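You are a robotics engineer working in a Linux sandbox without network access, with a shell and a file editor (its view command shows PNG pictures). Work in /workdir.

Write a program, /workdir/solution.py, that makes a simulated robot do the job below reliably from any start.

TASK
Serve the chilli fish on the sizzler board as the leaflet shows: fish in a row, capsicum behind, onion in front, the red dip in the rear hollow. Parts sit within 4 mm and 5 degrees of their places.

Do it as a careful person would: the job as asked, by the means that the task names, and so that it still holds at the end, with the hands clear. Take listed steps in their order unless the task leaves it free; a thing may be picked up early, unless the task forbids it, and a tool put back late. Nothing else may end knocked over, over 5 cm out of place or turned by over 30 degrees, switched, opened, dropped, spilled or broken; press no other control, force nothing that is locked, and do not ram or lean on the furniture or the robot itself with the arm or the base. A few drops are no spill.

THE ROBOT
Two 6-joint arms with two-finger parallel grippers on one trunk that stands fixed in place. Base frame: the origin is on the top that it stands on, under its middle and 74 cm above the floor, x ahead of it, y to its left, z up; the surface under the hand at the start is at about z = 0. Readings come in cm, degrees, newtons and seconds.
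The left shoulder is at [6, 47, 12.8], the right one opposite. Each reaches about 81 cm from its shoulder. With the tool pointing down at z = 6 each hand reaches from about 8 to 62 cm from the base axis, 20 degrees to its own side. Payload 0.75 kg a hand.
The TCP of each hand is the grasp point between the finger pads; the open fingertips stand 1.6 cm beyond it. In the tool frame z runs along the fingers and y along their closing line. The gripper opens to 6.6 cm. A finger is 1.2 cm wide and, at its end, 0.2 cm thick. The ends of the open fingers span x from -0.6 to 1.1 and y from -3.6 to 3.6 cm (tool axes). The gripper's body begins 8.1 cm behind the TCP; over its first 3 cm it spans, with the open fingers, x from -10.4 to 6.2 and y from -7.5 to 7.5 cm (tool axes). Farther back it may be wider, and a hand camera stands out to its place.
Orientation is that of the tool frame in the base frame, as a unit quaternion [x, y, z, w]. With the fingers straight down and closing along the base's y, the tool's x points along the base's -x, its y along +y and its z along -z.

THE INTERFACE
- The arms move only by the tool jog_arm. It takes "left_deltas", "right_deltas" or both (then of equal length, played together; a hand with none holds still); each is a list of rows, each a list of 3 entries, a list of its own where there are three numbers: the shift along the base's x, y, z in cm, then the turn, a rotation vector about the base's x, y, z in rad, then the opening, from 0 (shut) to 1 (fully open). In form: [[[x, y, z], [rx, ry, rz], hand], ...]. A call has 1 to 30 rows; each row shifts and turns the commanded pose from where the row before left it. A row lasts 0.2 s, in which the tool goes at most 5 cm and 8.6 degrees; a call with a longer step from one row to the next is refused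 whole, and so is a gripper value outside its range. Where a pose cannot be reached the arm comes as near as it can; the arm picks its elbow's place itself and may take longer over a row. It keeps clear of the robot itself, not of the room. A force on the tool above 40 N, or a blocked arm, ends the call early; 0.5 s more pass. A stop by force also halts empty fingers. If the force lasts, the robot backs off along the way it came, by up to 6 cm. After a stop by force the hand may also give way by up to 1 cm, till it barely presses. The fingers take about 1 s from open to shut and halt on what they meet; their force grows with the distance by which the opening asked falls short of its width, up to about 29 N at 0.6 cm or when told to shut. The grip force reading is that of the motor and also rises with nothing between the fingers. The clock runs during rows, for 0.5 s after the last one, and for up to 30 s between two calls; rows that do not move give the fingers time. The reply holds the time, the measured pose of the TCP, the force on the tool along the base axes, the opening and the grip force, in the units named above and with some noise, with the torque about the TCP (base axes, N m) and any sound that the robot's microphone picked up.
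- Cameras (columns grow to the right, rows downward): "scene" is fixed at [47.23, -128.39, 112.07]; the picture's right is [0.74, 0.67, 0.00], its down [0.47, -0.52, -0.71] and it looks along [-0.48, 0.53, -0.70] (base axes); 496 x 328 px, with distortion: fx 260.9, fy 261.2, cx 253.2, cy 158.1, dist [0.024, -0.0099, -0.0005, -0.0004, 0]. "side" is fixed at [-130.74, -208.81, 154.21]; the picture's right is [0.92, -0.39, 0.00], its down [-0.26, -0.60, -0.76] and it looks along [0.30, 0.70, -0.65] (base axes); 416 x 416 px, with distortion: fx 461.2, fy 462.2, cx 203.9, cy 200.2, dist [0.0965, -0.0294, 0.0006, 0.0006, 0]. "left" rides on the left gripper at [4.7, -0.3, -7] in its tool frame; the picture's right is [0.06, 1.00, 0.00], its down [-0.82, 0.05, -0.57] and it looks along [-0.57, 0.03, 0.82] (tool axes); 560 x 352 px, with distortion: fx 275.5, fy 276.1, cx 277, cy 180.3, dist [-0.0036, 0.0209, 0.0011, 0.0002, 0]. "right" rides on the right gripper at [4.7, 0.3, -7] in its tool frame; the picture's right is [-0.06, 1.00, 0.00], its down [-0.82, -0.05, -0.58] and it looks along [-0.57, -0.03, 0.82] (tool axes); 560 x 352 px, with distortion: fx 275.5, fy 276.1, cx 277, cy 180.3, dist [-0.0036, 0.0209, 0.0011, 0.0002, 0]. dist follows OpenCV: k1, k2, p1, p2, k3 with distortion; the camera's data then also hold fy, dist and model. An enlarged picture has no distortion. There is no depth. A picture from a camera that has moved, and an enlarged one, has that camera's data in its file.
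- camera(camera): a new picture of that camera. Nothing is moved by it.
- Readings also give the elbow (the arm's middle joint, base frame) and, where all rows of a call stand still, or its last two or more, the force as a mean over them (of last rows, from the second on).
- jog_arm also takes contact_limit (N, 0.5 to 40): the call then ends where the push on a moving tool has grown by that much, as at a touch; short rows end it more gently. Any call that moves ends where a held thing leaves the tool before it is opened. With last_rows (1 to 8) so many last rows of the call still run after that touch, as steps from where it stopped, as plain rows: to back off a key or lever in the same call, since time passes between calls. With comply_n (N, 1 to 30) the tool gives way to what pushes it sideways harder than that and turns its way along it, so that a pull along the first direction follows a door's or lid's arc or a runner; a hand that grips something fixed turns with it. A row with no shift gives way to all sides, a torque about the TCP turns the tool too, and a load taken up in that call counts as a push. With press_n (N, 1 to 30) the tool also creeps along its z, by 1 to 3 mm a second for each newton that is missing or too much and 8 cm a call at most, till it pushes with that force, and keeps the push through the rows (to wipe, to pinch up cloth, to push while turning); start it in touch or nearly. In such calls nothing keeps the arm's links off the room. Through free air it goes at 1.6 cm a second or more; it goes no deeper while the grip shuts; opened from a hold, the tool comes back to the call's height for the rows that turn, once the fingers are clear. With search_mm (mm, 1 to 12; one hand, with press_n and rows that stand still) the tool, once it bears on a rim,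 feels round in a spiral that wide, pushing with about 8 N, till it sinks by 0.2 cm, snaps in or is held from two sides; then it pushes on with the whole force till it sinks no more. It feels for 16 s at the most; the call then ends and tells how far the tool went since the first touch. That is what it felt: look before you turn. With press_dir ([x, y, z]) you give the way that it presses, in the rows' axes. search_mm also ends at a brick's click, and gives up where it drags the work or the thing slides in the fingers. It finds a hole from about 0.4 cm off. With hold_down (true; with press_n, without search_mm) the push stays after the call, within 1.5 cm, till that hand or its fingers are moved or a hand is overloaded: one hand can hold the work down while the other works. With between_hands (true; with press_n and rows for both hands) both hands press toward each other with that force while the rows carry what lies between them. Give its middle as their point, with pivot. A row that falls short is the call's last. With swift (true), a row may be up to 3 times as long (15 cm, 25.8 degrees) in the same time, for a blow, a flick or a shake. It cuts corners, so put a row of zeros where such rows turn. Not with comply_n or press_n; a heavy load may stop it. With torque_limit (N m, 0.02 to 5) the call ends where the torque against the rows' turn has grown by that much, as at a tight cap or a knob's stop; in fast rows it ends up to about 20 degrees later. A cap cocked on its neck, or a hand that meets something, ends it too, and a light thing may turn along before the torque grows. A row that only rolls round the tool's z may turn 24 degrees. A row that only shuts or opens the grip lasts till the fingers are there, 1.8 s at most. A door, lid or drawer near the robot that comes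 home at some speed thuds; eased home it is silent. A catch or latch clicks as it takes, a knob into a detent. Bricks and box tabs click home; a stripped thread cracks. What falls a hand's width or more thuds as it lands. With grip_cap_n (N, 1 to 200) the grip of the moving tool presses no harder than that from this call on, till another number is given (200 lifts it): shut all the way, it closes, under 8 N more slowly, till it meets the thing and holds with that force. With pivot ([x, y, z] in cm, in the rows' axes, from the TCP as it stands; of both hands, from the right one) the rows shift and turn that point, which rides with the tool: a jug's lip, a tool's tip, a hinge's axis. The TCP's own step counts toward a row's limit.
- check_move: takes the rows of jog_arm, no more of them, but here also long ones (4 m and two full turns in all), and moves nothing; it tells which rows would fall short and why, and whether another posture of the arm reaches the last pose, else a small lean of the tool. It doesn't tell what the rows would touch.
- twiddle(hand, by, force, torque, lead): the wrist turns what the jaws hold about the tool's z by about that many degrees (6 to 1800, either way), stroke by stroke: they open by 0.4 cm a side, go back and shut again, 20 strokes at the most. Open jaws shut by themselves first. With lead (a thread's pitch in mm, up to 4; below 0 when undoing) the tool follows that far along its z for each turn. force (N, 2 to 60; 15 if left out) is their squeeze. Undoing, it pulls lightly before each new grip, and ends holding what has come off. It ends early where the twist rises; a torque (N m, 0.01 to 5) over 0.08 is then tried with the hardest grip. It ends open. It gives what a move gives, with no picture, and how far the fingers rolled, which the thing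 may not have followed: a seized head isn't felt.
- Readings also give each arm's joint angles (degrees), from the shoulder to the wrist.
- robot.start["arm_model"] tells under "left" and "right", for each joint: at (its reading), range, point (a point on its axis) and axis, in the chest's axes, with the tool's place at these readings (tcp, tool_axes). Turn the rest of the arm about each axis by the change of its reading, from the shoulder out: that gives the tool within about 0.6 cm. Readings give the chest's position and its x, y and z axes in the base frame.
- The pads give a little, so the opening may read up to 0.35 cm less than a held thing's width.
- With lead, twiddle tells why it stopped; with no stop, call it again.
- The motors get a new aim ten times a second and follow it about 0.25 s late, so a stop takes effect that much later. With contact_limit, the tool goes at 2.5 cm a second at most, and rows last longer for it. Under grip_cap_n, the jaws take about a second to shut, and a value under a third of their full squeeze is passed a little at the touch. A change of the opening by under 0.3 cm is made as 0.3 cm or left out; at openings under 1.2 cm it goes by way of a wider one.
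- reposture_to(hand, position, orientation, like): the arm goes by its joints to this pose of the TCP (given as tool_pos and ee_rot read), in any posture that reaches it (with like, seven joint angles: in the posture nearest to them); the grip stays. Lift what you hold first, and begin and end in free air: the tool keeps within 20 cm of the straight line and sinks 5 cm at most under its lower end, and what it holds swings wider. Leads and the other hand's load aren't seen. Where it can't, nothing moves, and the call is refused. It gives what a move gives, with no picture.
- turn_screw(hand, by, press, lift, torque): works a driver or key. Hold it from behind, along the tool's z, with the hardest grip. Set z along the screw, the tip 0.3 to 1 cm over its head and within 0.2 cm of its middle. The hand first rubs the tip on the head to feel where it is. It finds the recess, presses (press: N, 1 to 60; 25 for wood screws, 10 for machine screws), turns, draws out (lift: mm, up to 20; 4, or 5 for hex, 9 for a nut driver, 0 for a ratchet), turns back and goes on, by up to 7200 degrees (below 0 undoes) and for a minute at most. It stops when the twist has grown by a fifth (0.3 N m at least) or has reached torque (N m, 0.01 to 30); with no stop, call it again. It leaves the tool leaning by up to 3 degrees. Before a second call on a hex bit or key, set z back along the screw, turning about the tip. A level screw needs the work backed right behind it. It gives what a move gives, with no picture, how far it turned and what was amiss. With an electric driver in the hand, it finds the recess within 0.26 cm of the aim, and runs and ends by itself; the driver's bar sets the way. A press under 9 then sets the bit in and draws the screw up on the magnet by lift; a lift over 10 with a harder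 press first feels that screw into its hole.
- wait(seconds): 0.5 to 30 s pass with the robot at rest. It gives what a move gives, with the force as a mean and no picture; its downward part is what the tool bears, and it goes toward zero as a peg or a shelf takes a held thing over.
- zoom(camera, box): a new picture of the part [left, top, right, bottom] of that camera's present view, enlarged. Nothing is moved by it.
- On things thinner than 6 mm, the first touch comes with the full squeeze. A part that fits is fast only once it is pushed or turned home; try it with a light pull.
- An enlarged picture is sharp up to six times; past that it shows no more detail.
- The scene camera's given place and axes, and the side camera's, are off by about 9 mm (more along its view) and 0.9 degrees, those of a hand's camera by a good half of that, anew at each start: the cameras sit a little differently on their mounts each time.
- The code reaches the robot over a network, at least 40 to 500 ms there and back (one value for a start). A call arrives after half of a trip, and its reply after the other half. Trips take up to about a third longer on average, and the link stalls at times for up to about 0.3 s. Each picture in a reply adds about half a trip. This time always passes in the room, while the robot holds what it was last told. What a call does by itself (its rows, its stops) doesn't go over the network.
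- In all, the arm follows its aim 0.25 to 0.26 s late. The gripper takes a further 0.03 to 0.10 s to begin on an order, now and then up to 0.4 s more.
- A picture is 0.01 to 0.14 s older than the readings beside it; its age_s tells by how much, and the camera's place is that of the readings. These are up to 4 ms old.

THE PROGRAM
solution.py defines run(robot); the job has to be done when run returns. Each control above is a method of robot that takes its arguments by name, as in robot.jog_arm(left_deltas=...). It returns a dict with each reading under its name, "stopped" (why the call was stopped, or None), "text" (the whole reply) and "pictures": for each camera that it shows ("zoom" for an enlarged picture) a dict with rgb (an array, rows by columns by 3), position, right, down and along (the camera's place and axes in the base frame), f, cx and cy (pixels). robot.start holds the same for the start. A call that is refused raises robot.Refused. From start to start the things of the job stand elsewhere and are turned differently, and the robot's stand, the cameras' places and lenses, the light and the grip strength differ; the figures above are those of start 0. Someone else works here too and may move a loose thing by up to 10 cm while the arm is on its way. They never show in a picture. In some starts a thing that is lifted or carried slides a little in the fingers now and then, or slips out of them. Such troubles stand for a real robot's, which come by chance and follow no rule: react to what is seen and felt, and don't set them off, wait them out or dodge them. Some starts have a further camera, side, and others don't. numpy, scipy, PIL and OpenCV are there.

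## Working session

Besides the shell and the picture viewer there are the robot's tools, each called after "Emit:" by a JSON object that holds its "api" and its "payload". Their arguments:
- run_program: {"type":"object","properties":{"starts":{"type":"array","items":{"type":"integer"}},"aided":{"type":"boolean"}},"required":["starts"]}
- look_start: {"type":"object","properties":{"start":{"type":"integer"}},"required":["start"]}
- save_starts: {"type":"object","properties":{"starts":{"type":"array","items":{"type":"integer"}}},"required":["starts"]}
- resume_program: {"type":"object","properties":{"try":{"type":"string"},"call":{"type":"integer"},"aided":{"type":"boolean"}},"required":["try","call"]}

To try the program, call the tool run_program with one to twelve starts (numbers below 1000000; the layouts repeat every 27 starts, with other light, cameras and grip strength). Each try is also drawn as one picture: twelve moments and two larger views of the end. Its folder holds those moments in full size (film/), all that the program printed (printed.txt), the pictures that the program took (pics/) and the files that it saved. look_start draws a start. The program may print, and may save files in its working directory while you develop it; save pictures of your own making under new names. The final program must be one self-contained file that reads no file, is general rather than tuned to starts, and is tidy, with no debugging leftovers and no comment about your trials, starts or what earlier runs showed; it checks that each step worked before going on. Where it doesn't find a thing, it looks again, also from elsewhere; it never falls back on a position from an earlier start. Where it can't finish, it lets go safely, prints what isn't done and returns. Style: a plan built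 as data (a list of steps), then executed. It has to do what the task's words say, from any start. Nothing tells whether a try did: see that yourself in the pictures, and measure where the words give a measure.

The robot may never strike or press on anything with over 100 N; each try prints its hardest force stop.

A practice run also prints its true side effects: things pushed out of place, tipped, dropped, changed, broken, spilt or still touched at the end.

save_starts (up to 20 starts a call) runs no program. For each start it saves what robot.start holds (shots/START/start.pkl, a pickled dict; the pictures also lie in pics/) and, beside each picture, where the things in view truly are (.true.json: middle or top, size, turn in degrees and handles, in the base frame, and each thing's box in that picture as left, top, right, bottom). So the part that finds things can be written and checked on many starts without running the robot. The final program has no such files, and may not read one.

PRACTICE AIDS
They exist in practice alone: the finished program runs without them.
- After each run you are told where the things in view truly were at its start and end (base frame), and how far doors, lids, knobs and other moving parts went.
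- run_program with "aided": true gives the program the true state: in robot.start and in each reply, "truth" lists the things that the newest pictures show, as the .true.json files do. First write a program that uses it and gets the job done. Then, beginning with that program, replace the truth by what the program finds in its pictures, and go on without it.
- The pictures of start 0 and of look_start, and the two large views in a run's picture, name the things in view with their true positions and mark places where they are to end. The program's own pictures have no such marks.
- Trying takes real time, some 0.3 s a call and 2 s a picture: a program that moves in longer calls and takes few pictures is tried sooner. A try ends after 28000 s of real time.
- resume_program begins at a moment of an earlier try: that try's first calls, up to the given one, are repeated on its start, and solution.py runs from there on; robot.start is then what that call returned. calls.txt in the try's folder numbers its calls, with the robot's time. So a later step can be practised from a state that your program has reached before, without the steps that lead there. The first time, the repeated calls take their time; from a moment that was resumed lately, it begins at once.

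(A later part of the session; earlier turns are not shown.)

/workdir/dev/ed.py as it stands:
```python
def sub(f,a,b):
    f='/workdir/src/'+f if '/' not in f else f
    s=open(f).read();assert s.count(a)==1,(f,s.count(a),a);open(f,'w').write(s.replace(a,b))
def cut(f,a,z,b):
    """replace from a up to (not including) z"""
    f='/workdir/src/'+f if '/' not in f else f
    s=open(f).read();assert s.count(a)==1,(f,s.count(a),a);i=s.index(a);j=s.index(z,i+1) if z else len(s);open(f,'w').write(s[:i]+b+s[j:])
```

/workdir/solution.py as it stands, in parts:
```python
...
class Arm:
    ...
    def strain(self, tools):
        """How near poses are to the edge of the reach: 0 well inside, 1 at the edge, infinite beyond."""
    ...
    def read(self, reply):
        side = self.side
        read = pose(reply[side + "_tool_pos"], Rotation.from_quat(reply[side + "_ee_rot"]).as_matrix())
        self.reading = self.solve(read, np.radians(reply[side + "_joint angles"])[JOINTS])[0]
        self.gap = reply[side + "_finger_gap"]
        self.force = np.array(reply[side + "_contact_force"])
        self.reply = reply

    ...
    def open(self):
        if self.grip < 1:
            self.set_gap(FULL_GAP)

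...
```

```bash
cd /workdir && cat src/70_work.py && cat src/80_plan.py && cat dev/x15.py
```

```text
# ------------------------------------------------------------------ the work

# Places for the hands, as x, y to the hand's own side, yaw toward that side, and lean.
PARK = (26, 40, 0, 0)
SURVEYS = [[(43, 14, 0, 0), (28, 6, 0, -18), (25, 26, 0, -18), (37, 34, 0, -18), (43, 54, 0, -18), (28, 54, 0, -18)],
           [(32, 58, 0, -12), (34, 46, 70, -6), (34, 42, -70, -6), (32, 24, -90, -6), (30, 8, -90, -6), (30, 6, 0, -6)]]
# Where the hands look at the board from, as x, y to the hand's own side and z, to calibrate the joints.
BOARD_LOOKS = [(-4, 36, 14), (2, 28, 24), (10, 24, 16), (0, 10, 14), (-14, 6, 13), (-12, 18, 25), (-18, 24, 13)]
# A step is given up after so many moves; each trouble counts as three.
PATIENCE = 30


def close(first, second):
    """Whether two poses are only a small correction apart."""
    return apart(first, second) < 1.5 and twist(first, second) < 20


def slide_of(tool):
    """The way up that runs along the fingers' faces."""
    return unit(UP - tool[2, 1] * tool[:3, 1])


class Load:
    """A thing in hand. Its hold is its pose in the tool frame, and its origin where it was taken from."""

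    def __init__(self, arm, thing, grip, shape):
        self.arm, self.thing, self.grip, self.shape, self.origin = arm, thing, grip, shape, thing.frame
        self.hold = self.first_hold = inverse(arm.pose) @ thing.frame

    def cloud(self):
        return place(self.hold, self.thing.kind.cloud)

    def swung(self, frame, angle):
        """A pose turned about the pinch, the way that the thing's weight pulls."""
        pinch = self.grip.pinch
        sag = unit(np.cross(place(frame, self.thing.kind.cloud.mean(0)) - place(frame, pinch), -UP))
        return shifted(frame @ pose(pinch), np.r_[0, 0, 0, sag * np.radians(angle)]) @ pose(-pinch)

    def space(self):
        """The points in the tool frame that the thing fills, as it lies now and as it would if it sagged."""
        sagged = self.first_hold @ self.swung(np.eye(4), self.thing.kind.sway)
        return np.vstack([self.cloud(), place(sagged, self.thing.kind.cloud)])

    def guesses(self, tool):
        """Poses that the thing may have now: as it was taken, as last seen, slid down, or swung about the pinch."""
        frame = tool @ self.hold
        swung = [self.swung(frame, angle) for angle in (7, 14, -7, 21, -14, 28, -21, 35)]
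        guesses = [tool @ self.first_hold, frame, moved(frame, -0.6 * slide_of(tool)), *swung]
        return guesses[1:] if self.thing.kind.bears else guesses

    def measure(self, view):
        """Takes up how the thing lies between the fingers."""
        kind = self.thing.kind
        if self.arm.gap < max(self.grip.width - 1.2, 0.15):
            raise Trouble("the %s has left the fingers" % kind.name)
        sigma = ((0.1, 0.1, 0.1, 0.08, 0.08, 0.03) if kind.bears else
                 (0.2, 0.2, 0.2, 0.04, 0.04, 0.04 if kind.turns == 1 else 0.001))
        found = best((fit(self.shape, [view], guess, sigma, 0.7, (), self.grip.pinch)
                      for guess in self.guesses(view.tool)), 0.92 if kind.bears else 0.75)
        note("   feel", "%.2f %d %.2f" % found[1:], offset(view.tool @ self.first_hold @ pose(self.grip.pinch), found.frame @ pose(self.grip.pinch)) * [1, 1, 1, 57, 57, 57], "tilt %.1f gap %.2f" % (tilt_of(found.frame), self.arm.gap), truly(view, self.thing, found.frame))  #DBG
        if found.share > 0.4:
            self.hold = inverse(view.tool) @ found.frame
        elif len(self.shape.outline(view, found.frame)[0]) > 14:
            raise Trouble("the %s does not lie in the fingers as it should" % kind.name)
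        self.thing.frame = view.tool @ self.hold

    def held(self):
        return self.arm.gap > 0.2 and "left the tool" not in (self.arm.reply["stopped"] or "")

    def setting(self, frame):
        """The tool pose that sets the thing down at a pose, and how much higher it first touches."""
        kind, held = self.thing.kind, self.grip.tool @ self.hold
        level = levelled(held, self.grip.pinch)
        if kind.turns > 1:
            return frame @ pose(-level[:3, 3]) @ self.grip.tool, 0.0
        tool = frame @ inverse(level) @ self.grip.tool
        return tool, place(frame, kind.cloud)[:, 2].min() - place(tool, self.cloud())[:, 2].min()


class Waiter:
    """Serves things with both arms, one arm at a time."""

    def __init__(self, robot, plan):
        self.arms = [Arm(robot, side) for side in ("left", "right")]
        self.plan, self.scene, self.load = plan, None, None
        self.served = {}                        # the steps that are done, each with its thing
        self.passed = set()                     # the steps that have been done at some time
        self.spent = collections.Counter()      # the moves and troubles of each step
        self.aim = np.eye(4)                    # the tool pose last tried
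        self.mishaps = []                       # the tool poses at which something went wrong
        self.troubles = {}                      # what last went wrong in each step

    # Looking round.

    def stand(self, arm, x, y, yaw, lean):
        arm.drift = np.eye(4)
        goal = tool_pose((x, arm.sign * y, 23), arm.sign * yaw, lean)
        if self.scene is None:
            arm.glide(goal, 3.0)
        else:
            self.travel(arm, goal)

    def park(self, arm):
        if apart(arm.pose, flat(PARK[0], arm.sign * PARK[1])) > 3:
            self.stand(arm, *PARK)

    def sweep(self, places):
        views = []
        for arm in self.arms:
            self.take_over(arm)
            for spot in places:
                self.stand(arm, *spot)
                arm.open()
                views.append(arm.look())
        return views

    def calibrate(self):
        """Finds how the cameras sit and how far the joints' readings are off. Gives the views taken."""
        for arm in self.arms:
            arm.bias = np.zeros(6)
        views = self.sweep(SURVEYS[0])
        for arm in self.arms:
            share = calibrate_mount(arm, [view for view in views if view.arm is arm])
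            note("mount", arm.side, "%.2f" % share)  #DBG
            if share < 0.6:
                raise Trouble("the %s camera does not show the fingers as it should" % arm.side)
        for view in views:
            view.update()
        board, score = Overhead(views, "is wood", 2.0).find(36.6, 22, range(-180, 0, 3), 1)[0]
        if score < 0.3:
            raise Trouble("the board is not to be seen")
        for arm in self.arms[::-1]:
            self.take_over(arm)
            for x, y, z in BOARD_LOOKS:
                spot, target = place(flat(*board[:3, 3]), [(x, arm.sign * y, z), (0, arm.sign * 4, 2)])
                toward = target - spot
                lean = np.clip(np.degrees(np.arctan2(np.hypot(*toward[:2]) + 4, 7 - toward[2])) - 28, -12, 15)
                goal = arm.drawn_in(tool_pose(spot, np.degrees(np.arctan2(toward[1], toward[0])), lean))
                if arm.strain(moved(goal, -0.5 * UP)) <= 1 or arm.strain(goal) <= 1:
                    arm.glide(goal, 3.0)
                    views.append(arm.look())
        board, shares = calibrate_joints(views, board)
        note("board", board[:2, 3], yaw_of(board), np.array(shares), *(np.degrees(arm.bias) for arm in self.arms))  #DBG
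        if np.percentile(shares, 35) < 0.55:
            raise Trouble("the views of the board do not agree")
        return views

    def survey(self):
        """Takes in the whole scene anew; looks again from elsewhere if something is missing."""
        views = self.sweep(SURVEYS[0]) if self.scene else self.calibrate()
        before, self.scene = self.scene, Scene(views, self.scene)
        if self.scene.missing():
            self.scene = Scene(views + self.sweep(SURVEYS[1]), before, tumbled=True)
        note("SURVEY, missing", self.scene.missing())  #DBG
        self.served = {step: thing for step in self.served if self.scene.all(step.on)
                       for thing in self.scene.all(step.what) if self.error(step, thing.frame) < 1.6 * step.lenience}

    def align(self, view, bearer, spot):
        """Aligns a view with a bearer round a spot; a served dish helps with the board. Gives the doubt."""
        for dish in self.scene.all("dish"):
            if bearer.kind.name == "board" and dish in self.served.values():
                self.scene.align(view, dish, spot)
        return self.scene.align(view, bearer, spot)

    def anchor(self, view, thing, seen, height):
        """Corrects the arm's drift so that a thing is seen where it is known to be, and measures those round it."""
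        spot = place(thing.frame, thing.kind.middle)
        view.arm.drift = moved(view.arm.drift, (spot - place(seen, thing.kind.middle)) * [1, 1, height])
        view.update()
        for other in self.scene.things:
            if other not in (thing, *self.served.values()) and not other.kind.bears and other.outside(spot) < 6:
                near = self.scene.sight(other, view, reach=0.4)
                if near.share > 0.6:
                    other.frame = self.scene.standing(other.kind, near.frame)

    def measure(self, view, thing):
        """Finds where a thing stands. The doubt of the fit that it gives includes that about the thing's bearer."""
        bearer = self.scene.bearer_of(thing)
        doubt = self.align(view, bearer, place(thing.frame, thing.kind.middle))
        found = self.scene.sight(thing, view, 0.68)
        note("   measure", thing.kind.name, "%.2f %d %.2f" % found[1:], found.frame[:3, 3], "%.1f" % yaw_of(found.frame), truly(view, thing, found.frame))  #DBG
        on_tray = bearer.kind.name == "tray"
        if found.share > 0.55:
            thing.frame = self.scene.standing(thing.kind, found.frame)
            self.anchor(view, thing, found.frame, on_tray or np.isinf(doubt))
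        return found._replace(doubt=0.0 if on_tray else min(max(found.doubt, doubt), 1.0))

    def home(self, arm, thing, enough):
        """Finds where the hand is against a thing that it is about to take. Gives the view."""
        kind, view, bearer = thing.kind, arm.look(), self.scene.bearer_of(thing)
        spot = place(thing.frame, kind.middle)
        aligned = bearer.kind.name != "tray" and self.align(view, bearer, spot) < np.inf
        found = self.scene.sight(thing, view, enough)
        note("   home", kind.name, "%.2f %d %.2f" % found[1:], found.frame[:3, 3], "%.1f" % yaw_of(found.frame), truly(view, thing, found.frame))  #DBG
        if found.share > 0.45:
            if twist(found.frame, thing.frame) > 3 and found.count >= 22:
                thing.frame = flat(*spot, yaw_of(found.frame)) @ pose(-kind.middle)
            self.anchor(view, thing, found.frame, not aligned)
        elif found.count >= 22:
            raise Trouble("the %s is not where it was" % kind.name)
        return view

    def viewpoint(self, thing, tried, leans=(-16, -8, 0, 10, 20, 30)):
        """An arm and a tool pose for as steep a view of a thing as some leans allow, unlike those tried."""
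        length, width, _ = np.ptp(thing.kind.cloud, axis=0)
        spot = place(thing.frame, thing.kind.cloud.mean(0) * [1, 1, 0] + UP)
        back, choices = (12 + 0.6 * length) * np.array([-0.3, 0, 0.95]), []
        for arm in self.arms:
            for yaw in range(0, 360, 15):
                for lean in leans:
                    tool = tool_pose(spot, yaw, lean) @ pose(-arm.mount[:3, 3] - back)
                    way = np.linalg.norm(offset(arm.pose, tool) * [1, 1, 1, 10, 10, 10])
                    endwise = (length - width) / 4 * abs(np.cos(np.radians(yaw - yaw_of(thing.frame))))
                    cost = 2 * arm.strain(tool) + abs(lean + 14) / 15 + way / 25 + endwise
                    choices.append((cost + shunned(tool, self.mishaps + tried, 4), arm, tool))
        cost, arm, tool = min(choices, key=lambda choice: choice[0])
        if np.isinf(cost):
            raise Trouble("the %s is out of reach" % thing.kind.name)
        return arm, tool

    def inspect(self, thing, marginal=lambda frame: False):
        """Brings a hand's camera over a thing and measures it. Gives the last view.

        While that leaves doubt, or marginal holds for the pose found, it looks from elsewhere too.
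        """
        tried, frames, weights, upright = [], [], [], not thing.kind.lies
        while len(tried) < 3:
            arm, self.aim = self.viewpoint(thing, tried)
            tried.append(self.aim)
            view = self.look_from(arm, self.aim)
            found = self.measure(view, thing)
            upright = upright or found.share > (0.78 if thing.kind.turns == 1 else 0.86)
            if not upright and (found.share < 0.55 or len(tried) == 2):
                beside = [self.look_from(arm, self.aim @ pose((0, y, 0))) for y in (3.8, -3.8)]
                self.scene.examine(thing, [view, *beside])
                if not thing.upright():
                    return view
                frames, weights, upright = [], [], True
            elif found.share > 0.55:
                frames.append(thing.frame)
                weights.append(min(found.share / 0.7, 1) ** 8 / (found.doubt ** 2 + 0.05 ** 2))
                steps = [offset(thing.frame, frame) for frame in frames]
                thing.frame = shifted(thing.frame, np.average(steps, 0, weights))
                if upright and sum(weights) > 95 and found.share > 0.66 and not marginal(thing.frame):
                    break
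        if not frames:
            raise Trouble("the %s is not where it was" % thing.kind.name)
        return view

    def check_level(self, thing):
        """Looks at a glass from a slant, for one that leans on its hollow's edge seems from above to be in place."""
        kind, tried, frames, sigma = thing.kind, [], [], (0.4, 0.4, 0.3, 0.15, 0.15, 0.001)
        while len(tried) < 4 and len(frames) < 2:
            arm, self.aim = self.viewpoint(thing, tried, leans=[20])
            tried.append(self.aim)
            view = self.look_from(arm, self.aim)
            self.align(view, self.scene.bearer_of(thing), place(thing.frame, kind.middle))
            guess = self.scene.sight(thing, view, 0.68).frame
            found = fit(kind.shape, [view], guess, sigma, 0.4, self.scene.in_front(thing), kind.middle)
            note("   LEVEL", kind.name, "%.2f %d %.2f" % found[1:], "tilt %.1f" % tilt_of(found.frame), truly(view, thing, found.frame))  #DBG
            if found.share > 0.75:
                frames.append(found.frame)
        if frames and np.mean([tilt_of(frame) for frame in frames]) > 4.2:
            thing.kind = Tumbled(kind, self.scene.lay(thing, max(frames, key=tilt_of)))

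    # Moving.

    def take_over(self, arm):
        for other in self.arms:
            if other is not arm:
                self.park(other)

    def travel(self, arm, goal, step=2.5):
        """Takes the hand and what it holds to a pose, or as near above it as keeps them clear of everything."""
        points, margin = hand_cloud(arm.gap, arm.gap), 1.5
< truncated lines 276-324 >
...de the %s" % kind.name)
        arm.set_gap(0, grip_cap_n=kind.force)
        note("  shut", arm.gap, grip.width, arm.reply[arm.side + "_finger_force"])  #DBG
        if not max(grip.width - 0.75, 0.2) < arm.gap < grip.width + 0.2:
            raise Trouble("the fingers did not close on the %s as they should" % kind.name)
        return Load(arm, thing, grip, shape)

    def nudge(self, load, frame):
        """Slides a thing to a pose without lifting it, so that what it bears stays in place."""
        arm, thing = load.arm, load.thing
        for _ in range(3):
            load.measure(arm.look())
            if apart(thing.frame, frame) < 0.06 and twist(thing.frame, frame) < 0.4:
                break
            shift = frame @ inverse(flat(*thing.frame[:2, 3], frame[2, 3], yaw_of(thing.frame)))
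            note("  nudge", offset(arm.pose, shift @ arm.pose) * [1, 1, 1, 57, 57, 57], arm.force)  #DBG
            arm.go(shift @ arm.pose, 0.2, 0.06, 2)
        self.withdraw(load, frame)

    def lift(self, load):
        self.load, arm = load, load.arm
        lever = np.linalg.norm(load.thing.kind.cloud - load.grip.pinch, axis=1).max()
        arm.go(arm.drawn_in(moved(arm.pose, (0.8 + 0.3 * lever) * UP)), 0.8)
        load.measure(arm.look())

    def aim_load(self, station):
        """Looks at the thing in hand and at where it is to go. Gives its setting."""
        load, frame, view = self.load, station.frame, self.load.arm.look()
        load.measure(view)
        if not close(load.origin, frame):
            self.align(view, station.bearer, place(frame, load.grip.pinch * [1, 1, 0]))
        note("  put", offset(load.arm.pose, load.setting(frame)[0]) * [1, 1, 1, 57, 57, 57], "%.2f" % load.setting(frame)[1])  #DBG
        return load.setting(frame)

    def put(self, station):
        """Sets down the thing in hand. It is let go high enough that the fingers do not drag what is under them."""
        arm, thing, grip, frame = self.load.arm, self.load.thing, self.load.grip, station.frame
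        kind, self.aim = thing.kind, frame @ grip.tool
        self.travel(arm, self.load.setting(frame)[0])
        tool, touch = self.aim_load(station)
        arm.go(arm.drawn_in(moved(tool, max(arm.pose[2, 3] - tool[2, 3], touch + 1) * UP)), 1.0, 0.15, 2)
        tool, touch = self.aim_load(station)
        arm.go(arm.drawn_in(moved(tool, (touch + 0.9) * UP)), 0.8, 0.1, 2)
        tool, touch = self.aim_load(station)
        hover = 0.4 if station.bearer.kind.name == "dish" else 0.7
        arm.go(arm.drawn_in(moved(tool, (touch + hover) * UP)), 0.3, 0.07, 3)
        hand = place(tool, hand_cloud(arm.gap + 1, arm.gap))
        drop = np.clip((self.scene.relief(thing).top(hand) + 0.45 - hand[:, 2]).max(), kind.drop, 0.25)
        for rub in kind.rubs:
            arm.follow(arm.way(moved(tool, frame[:3, :2] @ rub + drop * UP), 0.25)[1:], 3)
            note("  rub", offset(arm.pose, tool) * [1, 1, 1, 57, 57, 57], arm.force)  #DBG
        arm.go(moved(tool, drop * UP), 0.3, 0.15, 1)
        note("  set", offset(arm.pose, tool) * [1, 1, 1, 57, 57, 57], arm.force, "drop %.2f" % drop)  #DBG
        self.withdraw(self.load, frame)

    def withdraw(self, load, frame):
        """Opens the fingers as far as there is room, and lifts them off a thing that stands at a pose."""
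        arm = load.arm
        room = room_for(load.thing.kind, frame, load.grip, self.scene.relief(load.thing)) or ROOMS[-1]
        arm.set_gap(max(opening(load.grip, room), arm.gap + 0.6))
        self.release(load.thing, frame)
        arm.glide(moved(arm.pose, 2.8 * slide_of(arm.pose)), 0.6)

    def release(self, thing, frame):
        """Takes note that a thing has been let go at a pose."""
        if not thing.upright():
            spot, thing.kind = place(frame, thing.kind.middle), KINDS[thing.kind.name]
            frame = self.scene.standing(thing.kind, flat(*spot, yaw_of(frame)))
        thing.frame, self.load = frame, None

    def put_back(self):
        """Lowers the thing in hand to where it came from or, failing that, where it is. Gives its pose."""
        load, arm = self.load, self.load.arm
        with contextlib.suppress(Trouble):
            tool, touch = load.setting(load.origin)
            self.travel(arm, tool)
            arm.go(moved(tool, (touch / 2 + 0.2) * UP), 0.5, 0.3, 1)
            return load.origin
        frame = levelled(arm.pose @ load.hold, load.grip.pinch)
        frame[2, 3] = self.scene.relief(load.thing).top(place(frame, load.thing.kind.cloud)).max()
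        if load.held():
            with contextlib.suppress(Trouble):
                arm.glide(moved(load.setting(frame)[0], 0.3 * UP), 0.5)
        return frame

    def let_go(self):
        """After trouble: sets down what is still held, and lifts the hands clear."""
        if load := self.load:
            self.release(load.thing, self.put_back() if load.held() else load.origin)
            load.arm.set_gap(max(load.arm.gap + 0.6, load.grip.width + 0.5))
        for arm in self.arms:
            if arm.pose[2, 3] < 15:
                arm.set_gap(max(arm.grip * FULL_GAP, arm.gap + 0.6 * (arm.grip == 0)))
                arm.glide(moved(arm.pose, 5 * slide_of(arm.pose)), 1.0)

    # Serving.

    def places(self, step):
        """A step's place by its bearer as that stands, and by the board."""
        bearers = [self.scene.one(step.on).frame, self.scene.one("board").frame @ flat(*DISH_SEAT)]
        return [frame @ flat(*step.seat) for frame in bearers[:1 + (step.on == "dish")]]

    def goal(self, step):
        places = self.places(step)
        return Station(self.scene.one(step.on), shifted(places[0], offset(places[0], places[-1]) / 2), 0.0)

    def error(self, step, frame):
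        """How far a pose is off a step's place, as a multiple of what the step allows."""
        twists = [twist(frame, goal) * (KINDS[step.what].turns == 1) for goal in self.places(step)]
        return max(max(apart(frame, goal) for goal in self.places(step)) / step.shift, max(twists) / step.twist)

    def choose(self, step):
        """The thing for a step: the one at its place, or else one that has strayed, or the easiest to bring."""
        goal, things = self.goal(step), self.scene.all(step.what)
        loose = [thing for thing in things if thing not in self.served.values()]
        places = [self.goal(other).frame for other in self.plan if other.what == step.what and other is not step]
        spare = [thing for thing in loose if all(apart(thing.frame, frame) > 1.5 for frame in places)]
        if not spare:
            raise Trouble("no %s is to be seen" % step.what)
        near = min(spare, key=lambda thing: apart(thing.frame, goal.frame))
        if len(spare) == 1 or self.scene.bearer_of(near).kind.name == "dish":
            return near
        return min(spare, key=lambda thing: first_leg(self.scene, self.arms, thing, goal, self.mishaps).cost
                   + apart(thing.frame, goal.frame) / 50)

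    def check_neighbours(self, view, thing):
        """Takes back the steps whose things, next to one just set down, look as if they had been pushed."""
        for step, other in list(self.served.items()):
            if other is not thing and not other.kind.bears and other.outside(thing.frame[:3, 3]) < 5:
                near = self.scene.sight(other, view)
                if near.count > 25 and (near.share < 0.5 or self.error(step, near.frame) > 1.5):
                    note("UNSERVE", step.what, near.share, self.error(step, near.frame))  #DBG
                    del self.served[step]

    def move(self, thing, station):
        """Takes a thing one leg of the way to a station, or with none to a rest. Gives that leg."""
        leg = first_leg(self.scene, self.arms, thing, station, self.mishaps)
        if np.isinf(leg.cost):
            raise Trouble("there is no way to move the %s" % thing.kind.name)
        note("LEG", leg.arm.side, leg.grip.pinch, leg.grip.width, "tip %.2f lean %d" % (place(leg.grip.tool, TIP)[2], np.degrees(np.arcsin(leg.grip.tool[2, 0]))), "cost %.1f" % leg.cost, leg.start[:2, 3], "->", leg.end.frame[:3, 3], "%d" % yaw_of(leg.end.frame), "tilt %d" % tilt_of(leg.end.frame))  #DBG
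        thing.frame = leg.start
        load = self.grasp(leg.arm, thing, leg.grip)
        if thing.kind.bears and close(leg.start, leg.end.frame):
            self.nudge(load, leg.end.frame)
        else:
            self.lift(load)
            self.put(leg.end)
        return leg

    def make_way(self, step, thing):
        """Takes to a rest whatever has strayed onto the place where a step's thing is to go."""
        goal = self.goal(step)
        footprint = place(goal.frame, 0.9 * KINDS[step.what].cloud)

        def in_the_way(other):
            return self.scene.bearer_of(other) is goal.bearer and Relief([other.levels()]).top(footprint).any()

        for other in self.scene.things:
            if other is not thing and not other.kind.bears and in_the_way(other):
                self.inspect(other)
                if in_the_way(other):
                    note("IN THE WAY", other.kind.name)  #DBG
                    self.served = {done: served for done, served in self.served.items() if served is not other}
                    self.move(other, None)

    def serve(self, step):
        """Brings a thing to its place and checks it there. The more often it has been moved, the more is let pass."""
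        thing = self.choose(step)
        for moves in itertools.count():
            limit = step.lenience if step in self.passed and not moves else np.interp(moves, (2, 6), (1, step.lenience))
            view = self.inspect(thing, lambda frame: min(limit, 1.05) < self.error(step, frame) < limit + 0.5)
            if isinstance(thing.kind.shape, Dip) and self.error(step, thing.frame) < 4:
                self.check_level(thing)
            note("CHECK", step.what, moves, "%.2f %.1f" % (apart(thing.frame, self.goal(step).frame), wrap(yaw_of(thing.frame) - yaw_of(self.goal(step).frame))), "t=%d" % max(arm.reply["t"] for arm in self.arms), verdict(step))  #DBG
            if thing.upright() and self.error(step, thing.frame) < limit:
                self.served[step] = thing
                self.passed.add(step)
                self.spent[step] = min(self.spent[step], PATIENCE - 6)
                if moves:
                    self.check_neighbours(view, thing)
                return
            self.spent[step] += 1
            if self.spent[step] > PATIENCE:
                raise Trouble("the %s cannot be brought to its place" % step.what)
            self.make_way(step, thing)
            leg = self.move(thing, self.goal(step))
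            if thing.kind.bears and not close(leg.start, leg.end.frame):
                self.survey()
                thing = self.choose(step)

    def next_step(self, urgent):
        """The first step that is neither done nor given up; none if the first of all has been given up."""
        steps = [step for step in urgent + self.plan if step not in self.served and self.spent[step] < PATIENCE]
        return steps[0] if steps and self.spent[self.plan[0]] < PATIENCE else None

    def go_through(self):
        """Does or checks each step of the plan in its order.

        After trouble it looks round and goes on from there, first of all with what may have been dropped.
        """
        self.served, unsure, urgent = {}, self.scene is None, []
        while step := self.next_step(urgent):
            try:
                if unsure:
                    self.let_go()
                    self.survey()
                else:
                    self.serve(step)
                    urgent = []
                unsure = False
            except Trouble as trouble:
                note("TROUBLE", step.what, trouble)  #DBG
                self.spent[step] += 3
                self.mishaps.append(self.aim)
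                self.troubles[step], unsure = trouble, True
                urgent = [step] if self.load else urgent

    def work(self):
        """Goes through the plan till a whole round finds everything in its place."""
        spent = None
        while spent != self.spent:
            spent = self.spent.copy()
            note("ROUND")  #DBG
            self.go_through()

    def leave(self):
        self.let_go()
        for arm in self.arms:
            self.park(arm)


# ------------------------------------------------------------------ the plan

# What goes on what, its seat there (x, y, z, yaw), how many cm and degrees it may be off, and by what factor
# these grow once it has been passed or moved often.
Step = collections.namedtuple("Step", "what on seat shift twist lenience")

PLAN = [
    Step("dish", "board", DISH_SEAT, 0.17, 0.9, 1.7),
    *(Step("fish", "dish", (4.1 * slot, 0, 0.5, 90), 0.275, 3.0, 1.25) for slot in range(-2, 3)),
    *(Step("capsicum", "dish", (x, 4.1, 0.5, 0), 0.275, 3.0, 1.25) for x in (-4.5, 4.5)),
    *(Step("onion", "dish", (x, -4.1, 0.5, 0), 0.275, 3.0, 1.25) for x in (-4.5, 4.5)),
    *(Step(dip, "board", HOLLOWS[dip], 0.23, 3.0, 1.3) for dip in ("soy dip", "chilli dip")),
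    Step("spoon", "board", SPOON_SEAT, 0.25, 2.5, 1.25),
    Step("lime", "board", HOLLOWS["lime"], 0.19, 3.0, 1.45),
]


def run(robot):
    waiter = Waiter(robot, PLAN)
    for stage in (waiter.work, waiter.leave):
        try:
            stage()
        except (Trouble, robot.Refused) as trouble:
            print("Cannot go on:", trouble)
    for step in PLAN:
        if step not in waiter.served:
            reason = waiter.troubles.get(step, "it was not reached")
            print("Not done: %s on the %s at (%.1f, %.1f): %s" % (step.what, step.on, *step.seat[:2], reason))
PLAN[:]=[s for s in PLAN if s.what in('dish',)]
_leave=Waiter.leave
def _lv(s):
    thing=s.scene.one('dish');f0=thing.frame.copy();B=s.scene.one('board').frame
    length=np.ptp(thing.kind.cloud,axis=0)[0];spot=place(thing.frame,UP)
    for dist in (28,):
      for rel in (90,0,270,180):
        for arm in s.arms:
            C=[]
            for d in(-15,0,15):
                for lean in(-16,-8,0,10,20,30):
                    tool=tool_pose(spot,yaw_of(f0)+rel+d,lean)@pose(-arm.mount[:3,3]-dist*np.array([-.3,0,.95]))
                    C.append((2*arm.strain(tool)+abs(lean+14)/15+abs(d)/20,lean,d,tool))
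            c,lean,d,tool=min(C,key=lambda c:c[0])
            if np.isinf(c): note('VIEW',rel,arm.side,'none');continue
            thing.frame=f0.copy();keep=s.served;s.served={}
            try:
                v=s.look_from(arm,tool);found=s.measure(v,thing);p=inverse(B)@thing.frame
                note('VIEW',rel,arm.side,'lean',lean,'d',d,'cost %.1f'%c,'doubt %.2f'%found.doubt,'pos %.2f %.2f yaw %.2f'%(p[0,3]+4.5,p[1,3]-2.6,yaw_of(p)),verdict(PLAN[0]),'pic',len(arm.robot.log)-1)
            except Trouble as t: note('VIEW',rel,arm.side,t)
            s.served=keep
    thing.frame=f0;_leave(s)
Waiter.leave=_lv
```

```bash
cd /workdir && cat > dev/e103.py <<'EOF'
from ed import *
sub('70_work.py',"""                    cost = 2 * arm.strain(tool) + abs(lean + 14) / 15 + way / 25 + endwise
""","""                    slant = abs(lean + 14) / (5 if thing.kind.bears else 15)
                    cost = 2 * arm.strain(tool) + slant + way / 25 + endwise
""")
sub('80_plan.py',"(4.1 * slot, 0, 0.5, 90), 0.275, 3.0, 1.25)","(4.1 * slot, 0, 0.5, 90), 0.25, 3.0, 1.3)")
sub('80_plan.py',"(x, 4.1, 0.5, 0), 0.275, 3.0, 1.25)","(x, 4.1, 0.5, 0), 0.25, 3.0, 1.3)")
sub('80_plan.py',"(x, -4.1, 0.5, 0), 0.275, 3.0, 1.25)","(x, -4.1, 0.5, 0), 0.25, 3.0, 1.3)")
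EOF
PYTHONPATH=dev python3 dev/e103.py && cat dev/final.sh dev/mk2.sh && dev/mk2.sh && python3 -c "import ast;ast.parse(open('solution.py').read())" && wc solution.py && cat dev/chk.py && cat dev/t030.txt | head -3
```

```text
#!/bin/bash
cd /workdir; cat src/[1-8]*.py | grep -v "#DBG" > solution.py; python3 -m py_compile solution.py
#!/bin/bash
cd /workdir; cat src/[1-8]*.py dev/log.py dev/dbg.py $1 > solution.py; python3 -m py_compile solution.py
  2104  12966 107634 solution.py
"""reads lines: START | bx by yaw | name x y z yaw ; ...   (names: di fi ca on ch so li sp)"""
import sys,numpy as np
def R(a): a=np.radians(a);return np.array([[np.cos(a),-np.sin(a)],[np.sin(a),np.cos(a)]])
SE={'di':[(-4.5,2.6,0)],'ch':[(13.8,6.8,None)],'so':[(13.8,-.2,None)],'li':[(13.8,-7,None)],'sp':[(-4.8,-7.8,0)]}
DS={'fi':[(4.1*k,0,90) for k in range(-2,3)],'ca':[(x,4.1,0) for x in(-4.5,4.5)],'on':[(x,-4.1,0) for x in(-4.5,4.5)]}
Z={'di':2.4,'fi':3.1,'ca':2.8,'on':2.8,'ch':3.1,'so':3.1,'li':2.5,'sp':2.1}
for line in sys.stdin:
    if '|' not in line: continue
    s,b,r=line.split('|');b=np.array(b.split(),float)
    T=[(t.split()[0],np.array(t.split()[1:],float)) for t in r.split(';') if t.strip()]
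    d=[v for n,v in T if n=='di'][0];out=[];w=[0,0,0]
    for n,v in T:
        es=[]
        if n in SE: es.append([(np.linalg.norm(b[:2]+R(b[2])@np.array(q[:2])-v[:2]),0 if q[2] is None else (v[3]-b[2]-q[2]+180)%360-180) for q in SE[n]])
        else:
            es.append([(np.linalg.norm(b[:2]+R(b[2])@(np.array(q[:2])+[-4.5,2.6])-v[:2]),(v[3]-b[2]-q[2]+180)%360-180) for q in DS[n]])
            es.append([(np.linalg.norm(d[:2]+R(d[3])@np.array(q[:2])-v[:2]),(v[3]-d[3]-q[2]+180)%360-180) for q in DS[n]])
        e=[min(x) for x in es];p=max(x[0] for x in e);a=max(abs(x[1]) for x in e);z=v[2]-Z[n]
        w=[max(w[0],p),max(w[1],a),max(w[2],abs(z))];out.append('%s %.2f/%d%s'%(n,p,a,' Z%+.1f'%z if abs(z)>.05 else ''))
    print(s.strip(),'n=%d worst %.2f cm %d deg dz %.1f :'%(len(T),*w),', '.join(out))
1082|35.6 7.4 -93|di 38.5 11.7 2.4 -93;fi 38.5 15.8 3.1 -4;fi 38.2 7.7 3.1 -4;fi 38.0 3.5 3.1 -4;fi 38.9 19.9 3.1 -3;fi 38.4 11.8 3.1 -4;ca 42.7 16.1 2.8 -93;ca 42.1 7.0 2.8 -94;on 34.6 16.4 2.8 -94;on 34.1 7.6 2.8 -94;ch 41.4 -6.7 3.1 0;so 34.4 -6.4 3.1 0;li 27.5 -6.0 2.5 0;sp 28.1 12.5 2.1 -94
1083|36.5 8.0 -89|di 39.1 12.6 2.4 -89;fi 39.0 20.6 3.1 0;fi 39.0 16.6 3.1 1;fi 39.2 12.6 3.1 1;fi 39.2 8.5 3.1 1;fi 39.2 4.4 3.1 0;ca 43.1 17.3 2.8 -88;ca 43.1 8.3 2.8 -89;on 34.9 8.1 2.8 -89;on 34.9 17.1 2.8 -89;ch 43.6 -5.8 3.1 0;so 36.5 -6.0 3.1 0;li 29.6 -6.1 2.5 0;sp 28.7 12.6 2.1 -90
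1085|36.1 8.1 -86.5|di 38.3 12.7 2.4 -87;fi 38.2 16.7 3.1 4;fi 38.6 8.8 3.1 3;fi 39.0 4.6 3.1 3;fi 37.9 20.8 3.1 4;fi 38.2 12.8 3.1 6;ca 42.5 8.4 2.8 -87;on 34.5 8.1 2.8 -86;ch 43.8 -5.4 3.1 0;so 36.8 -5.7 3.1 0;li 29.8 -6.3 2.5 0;sp 28.3 12.5 2.1 -87
```

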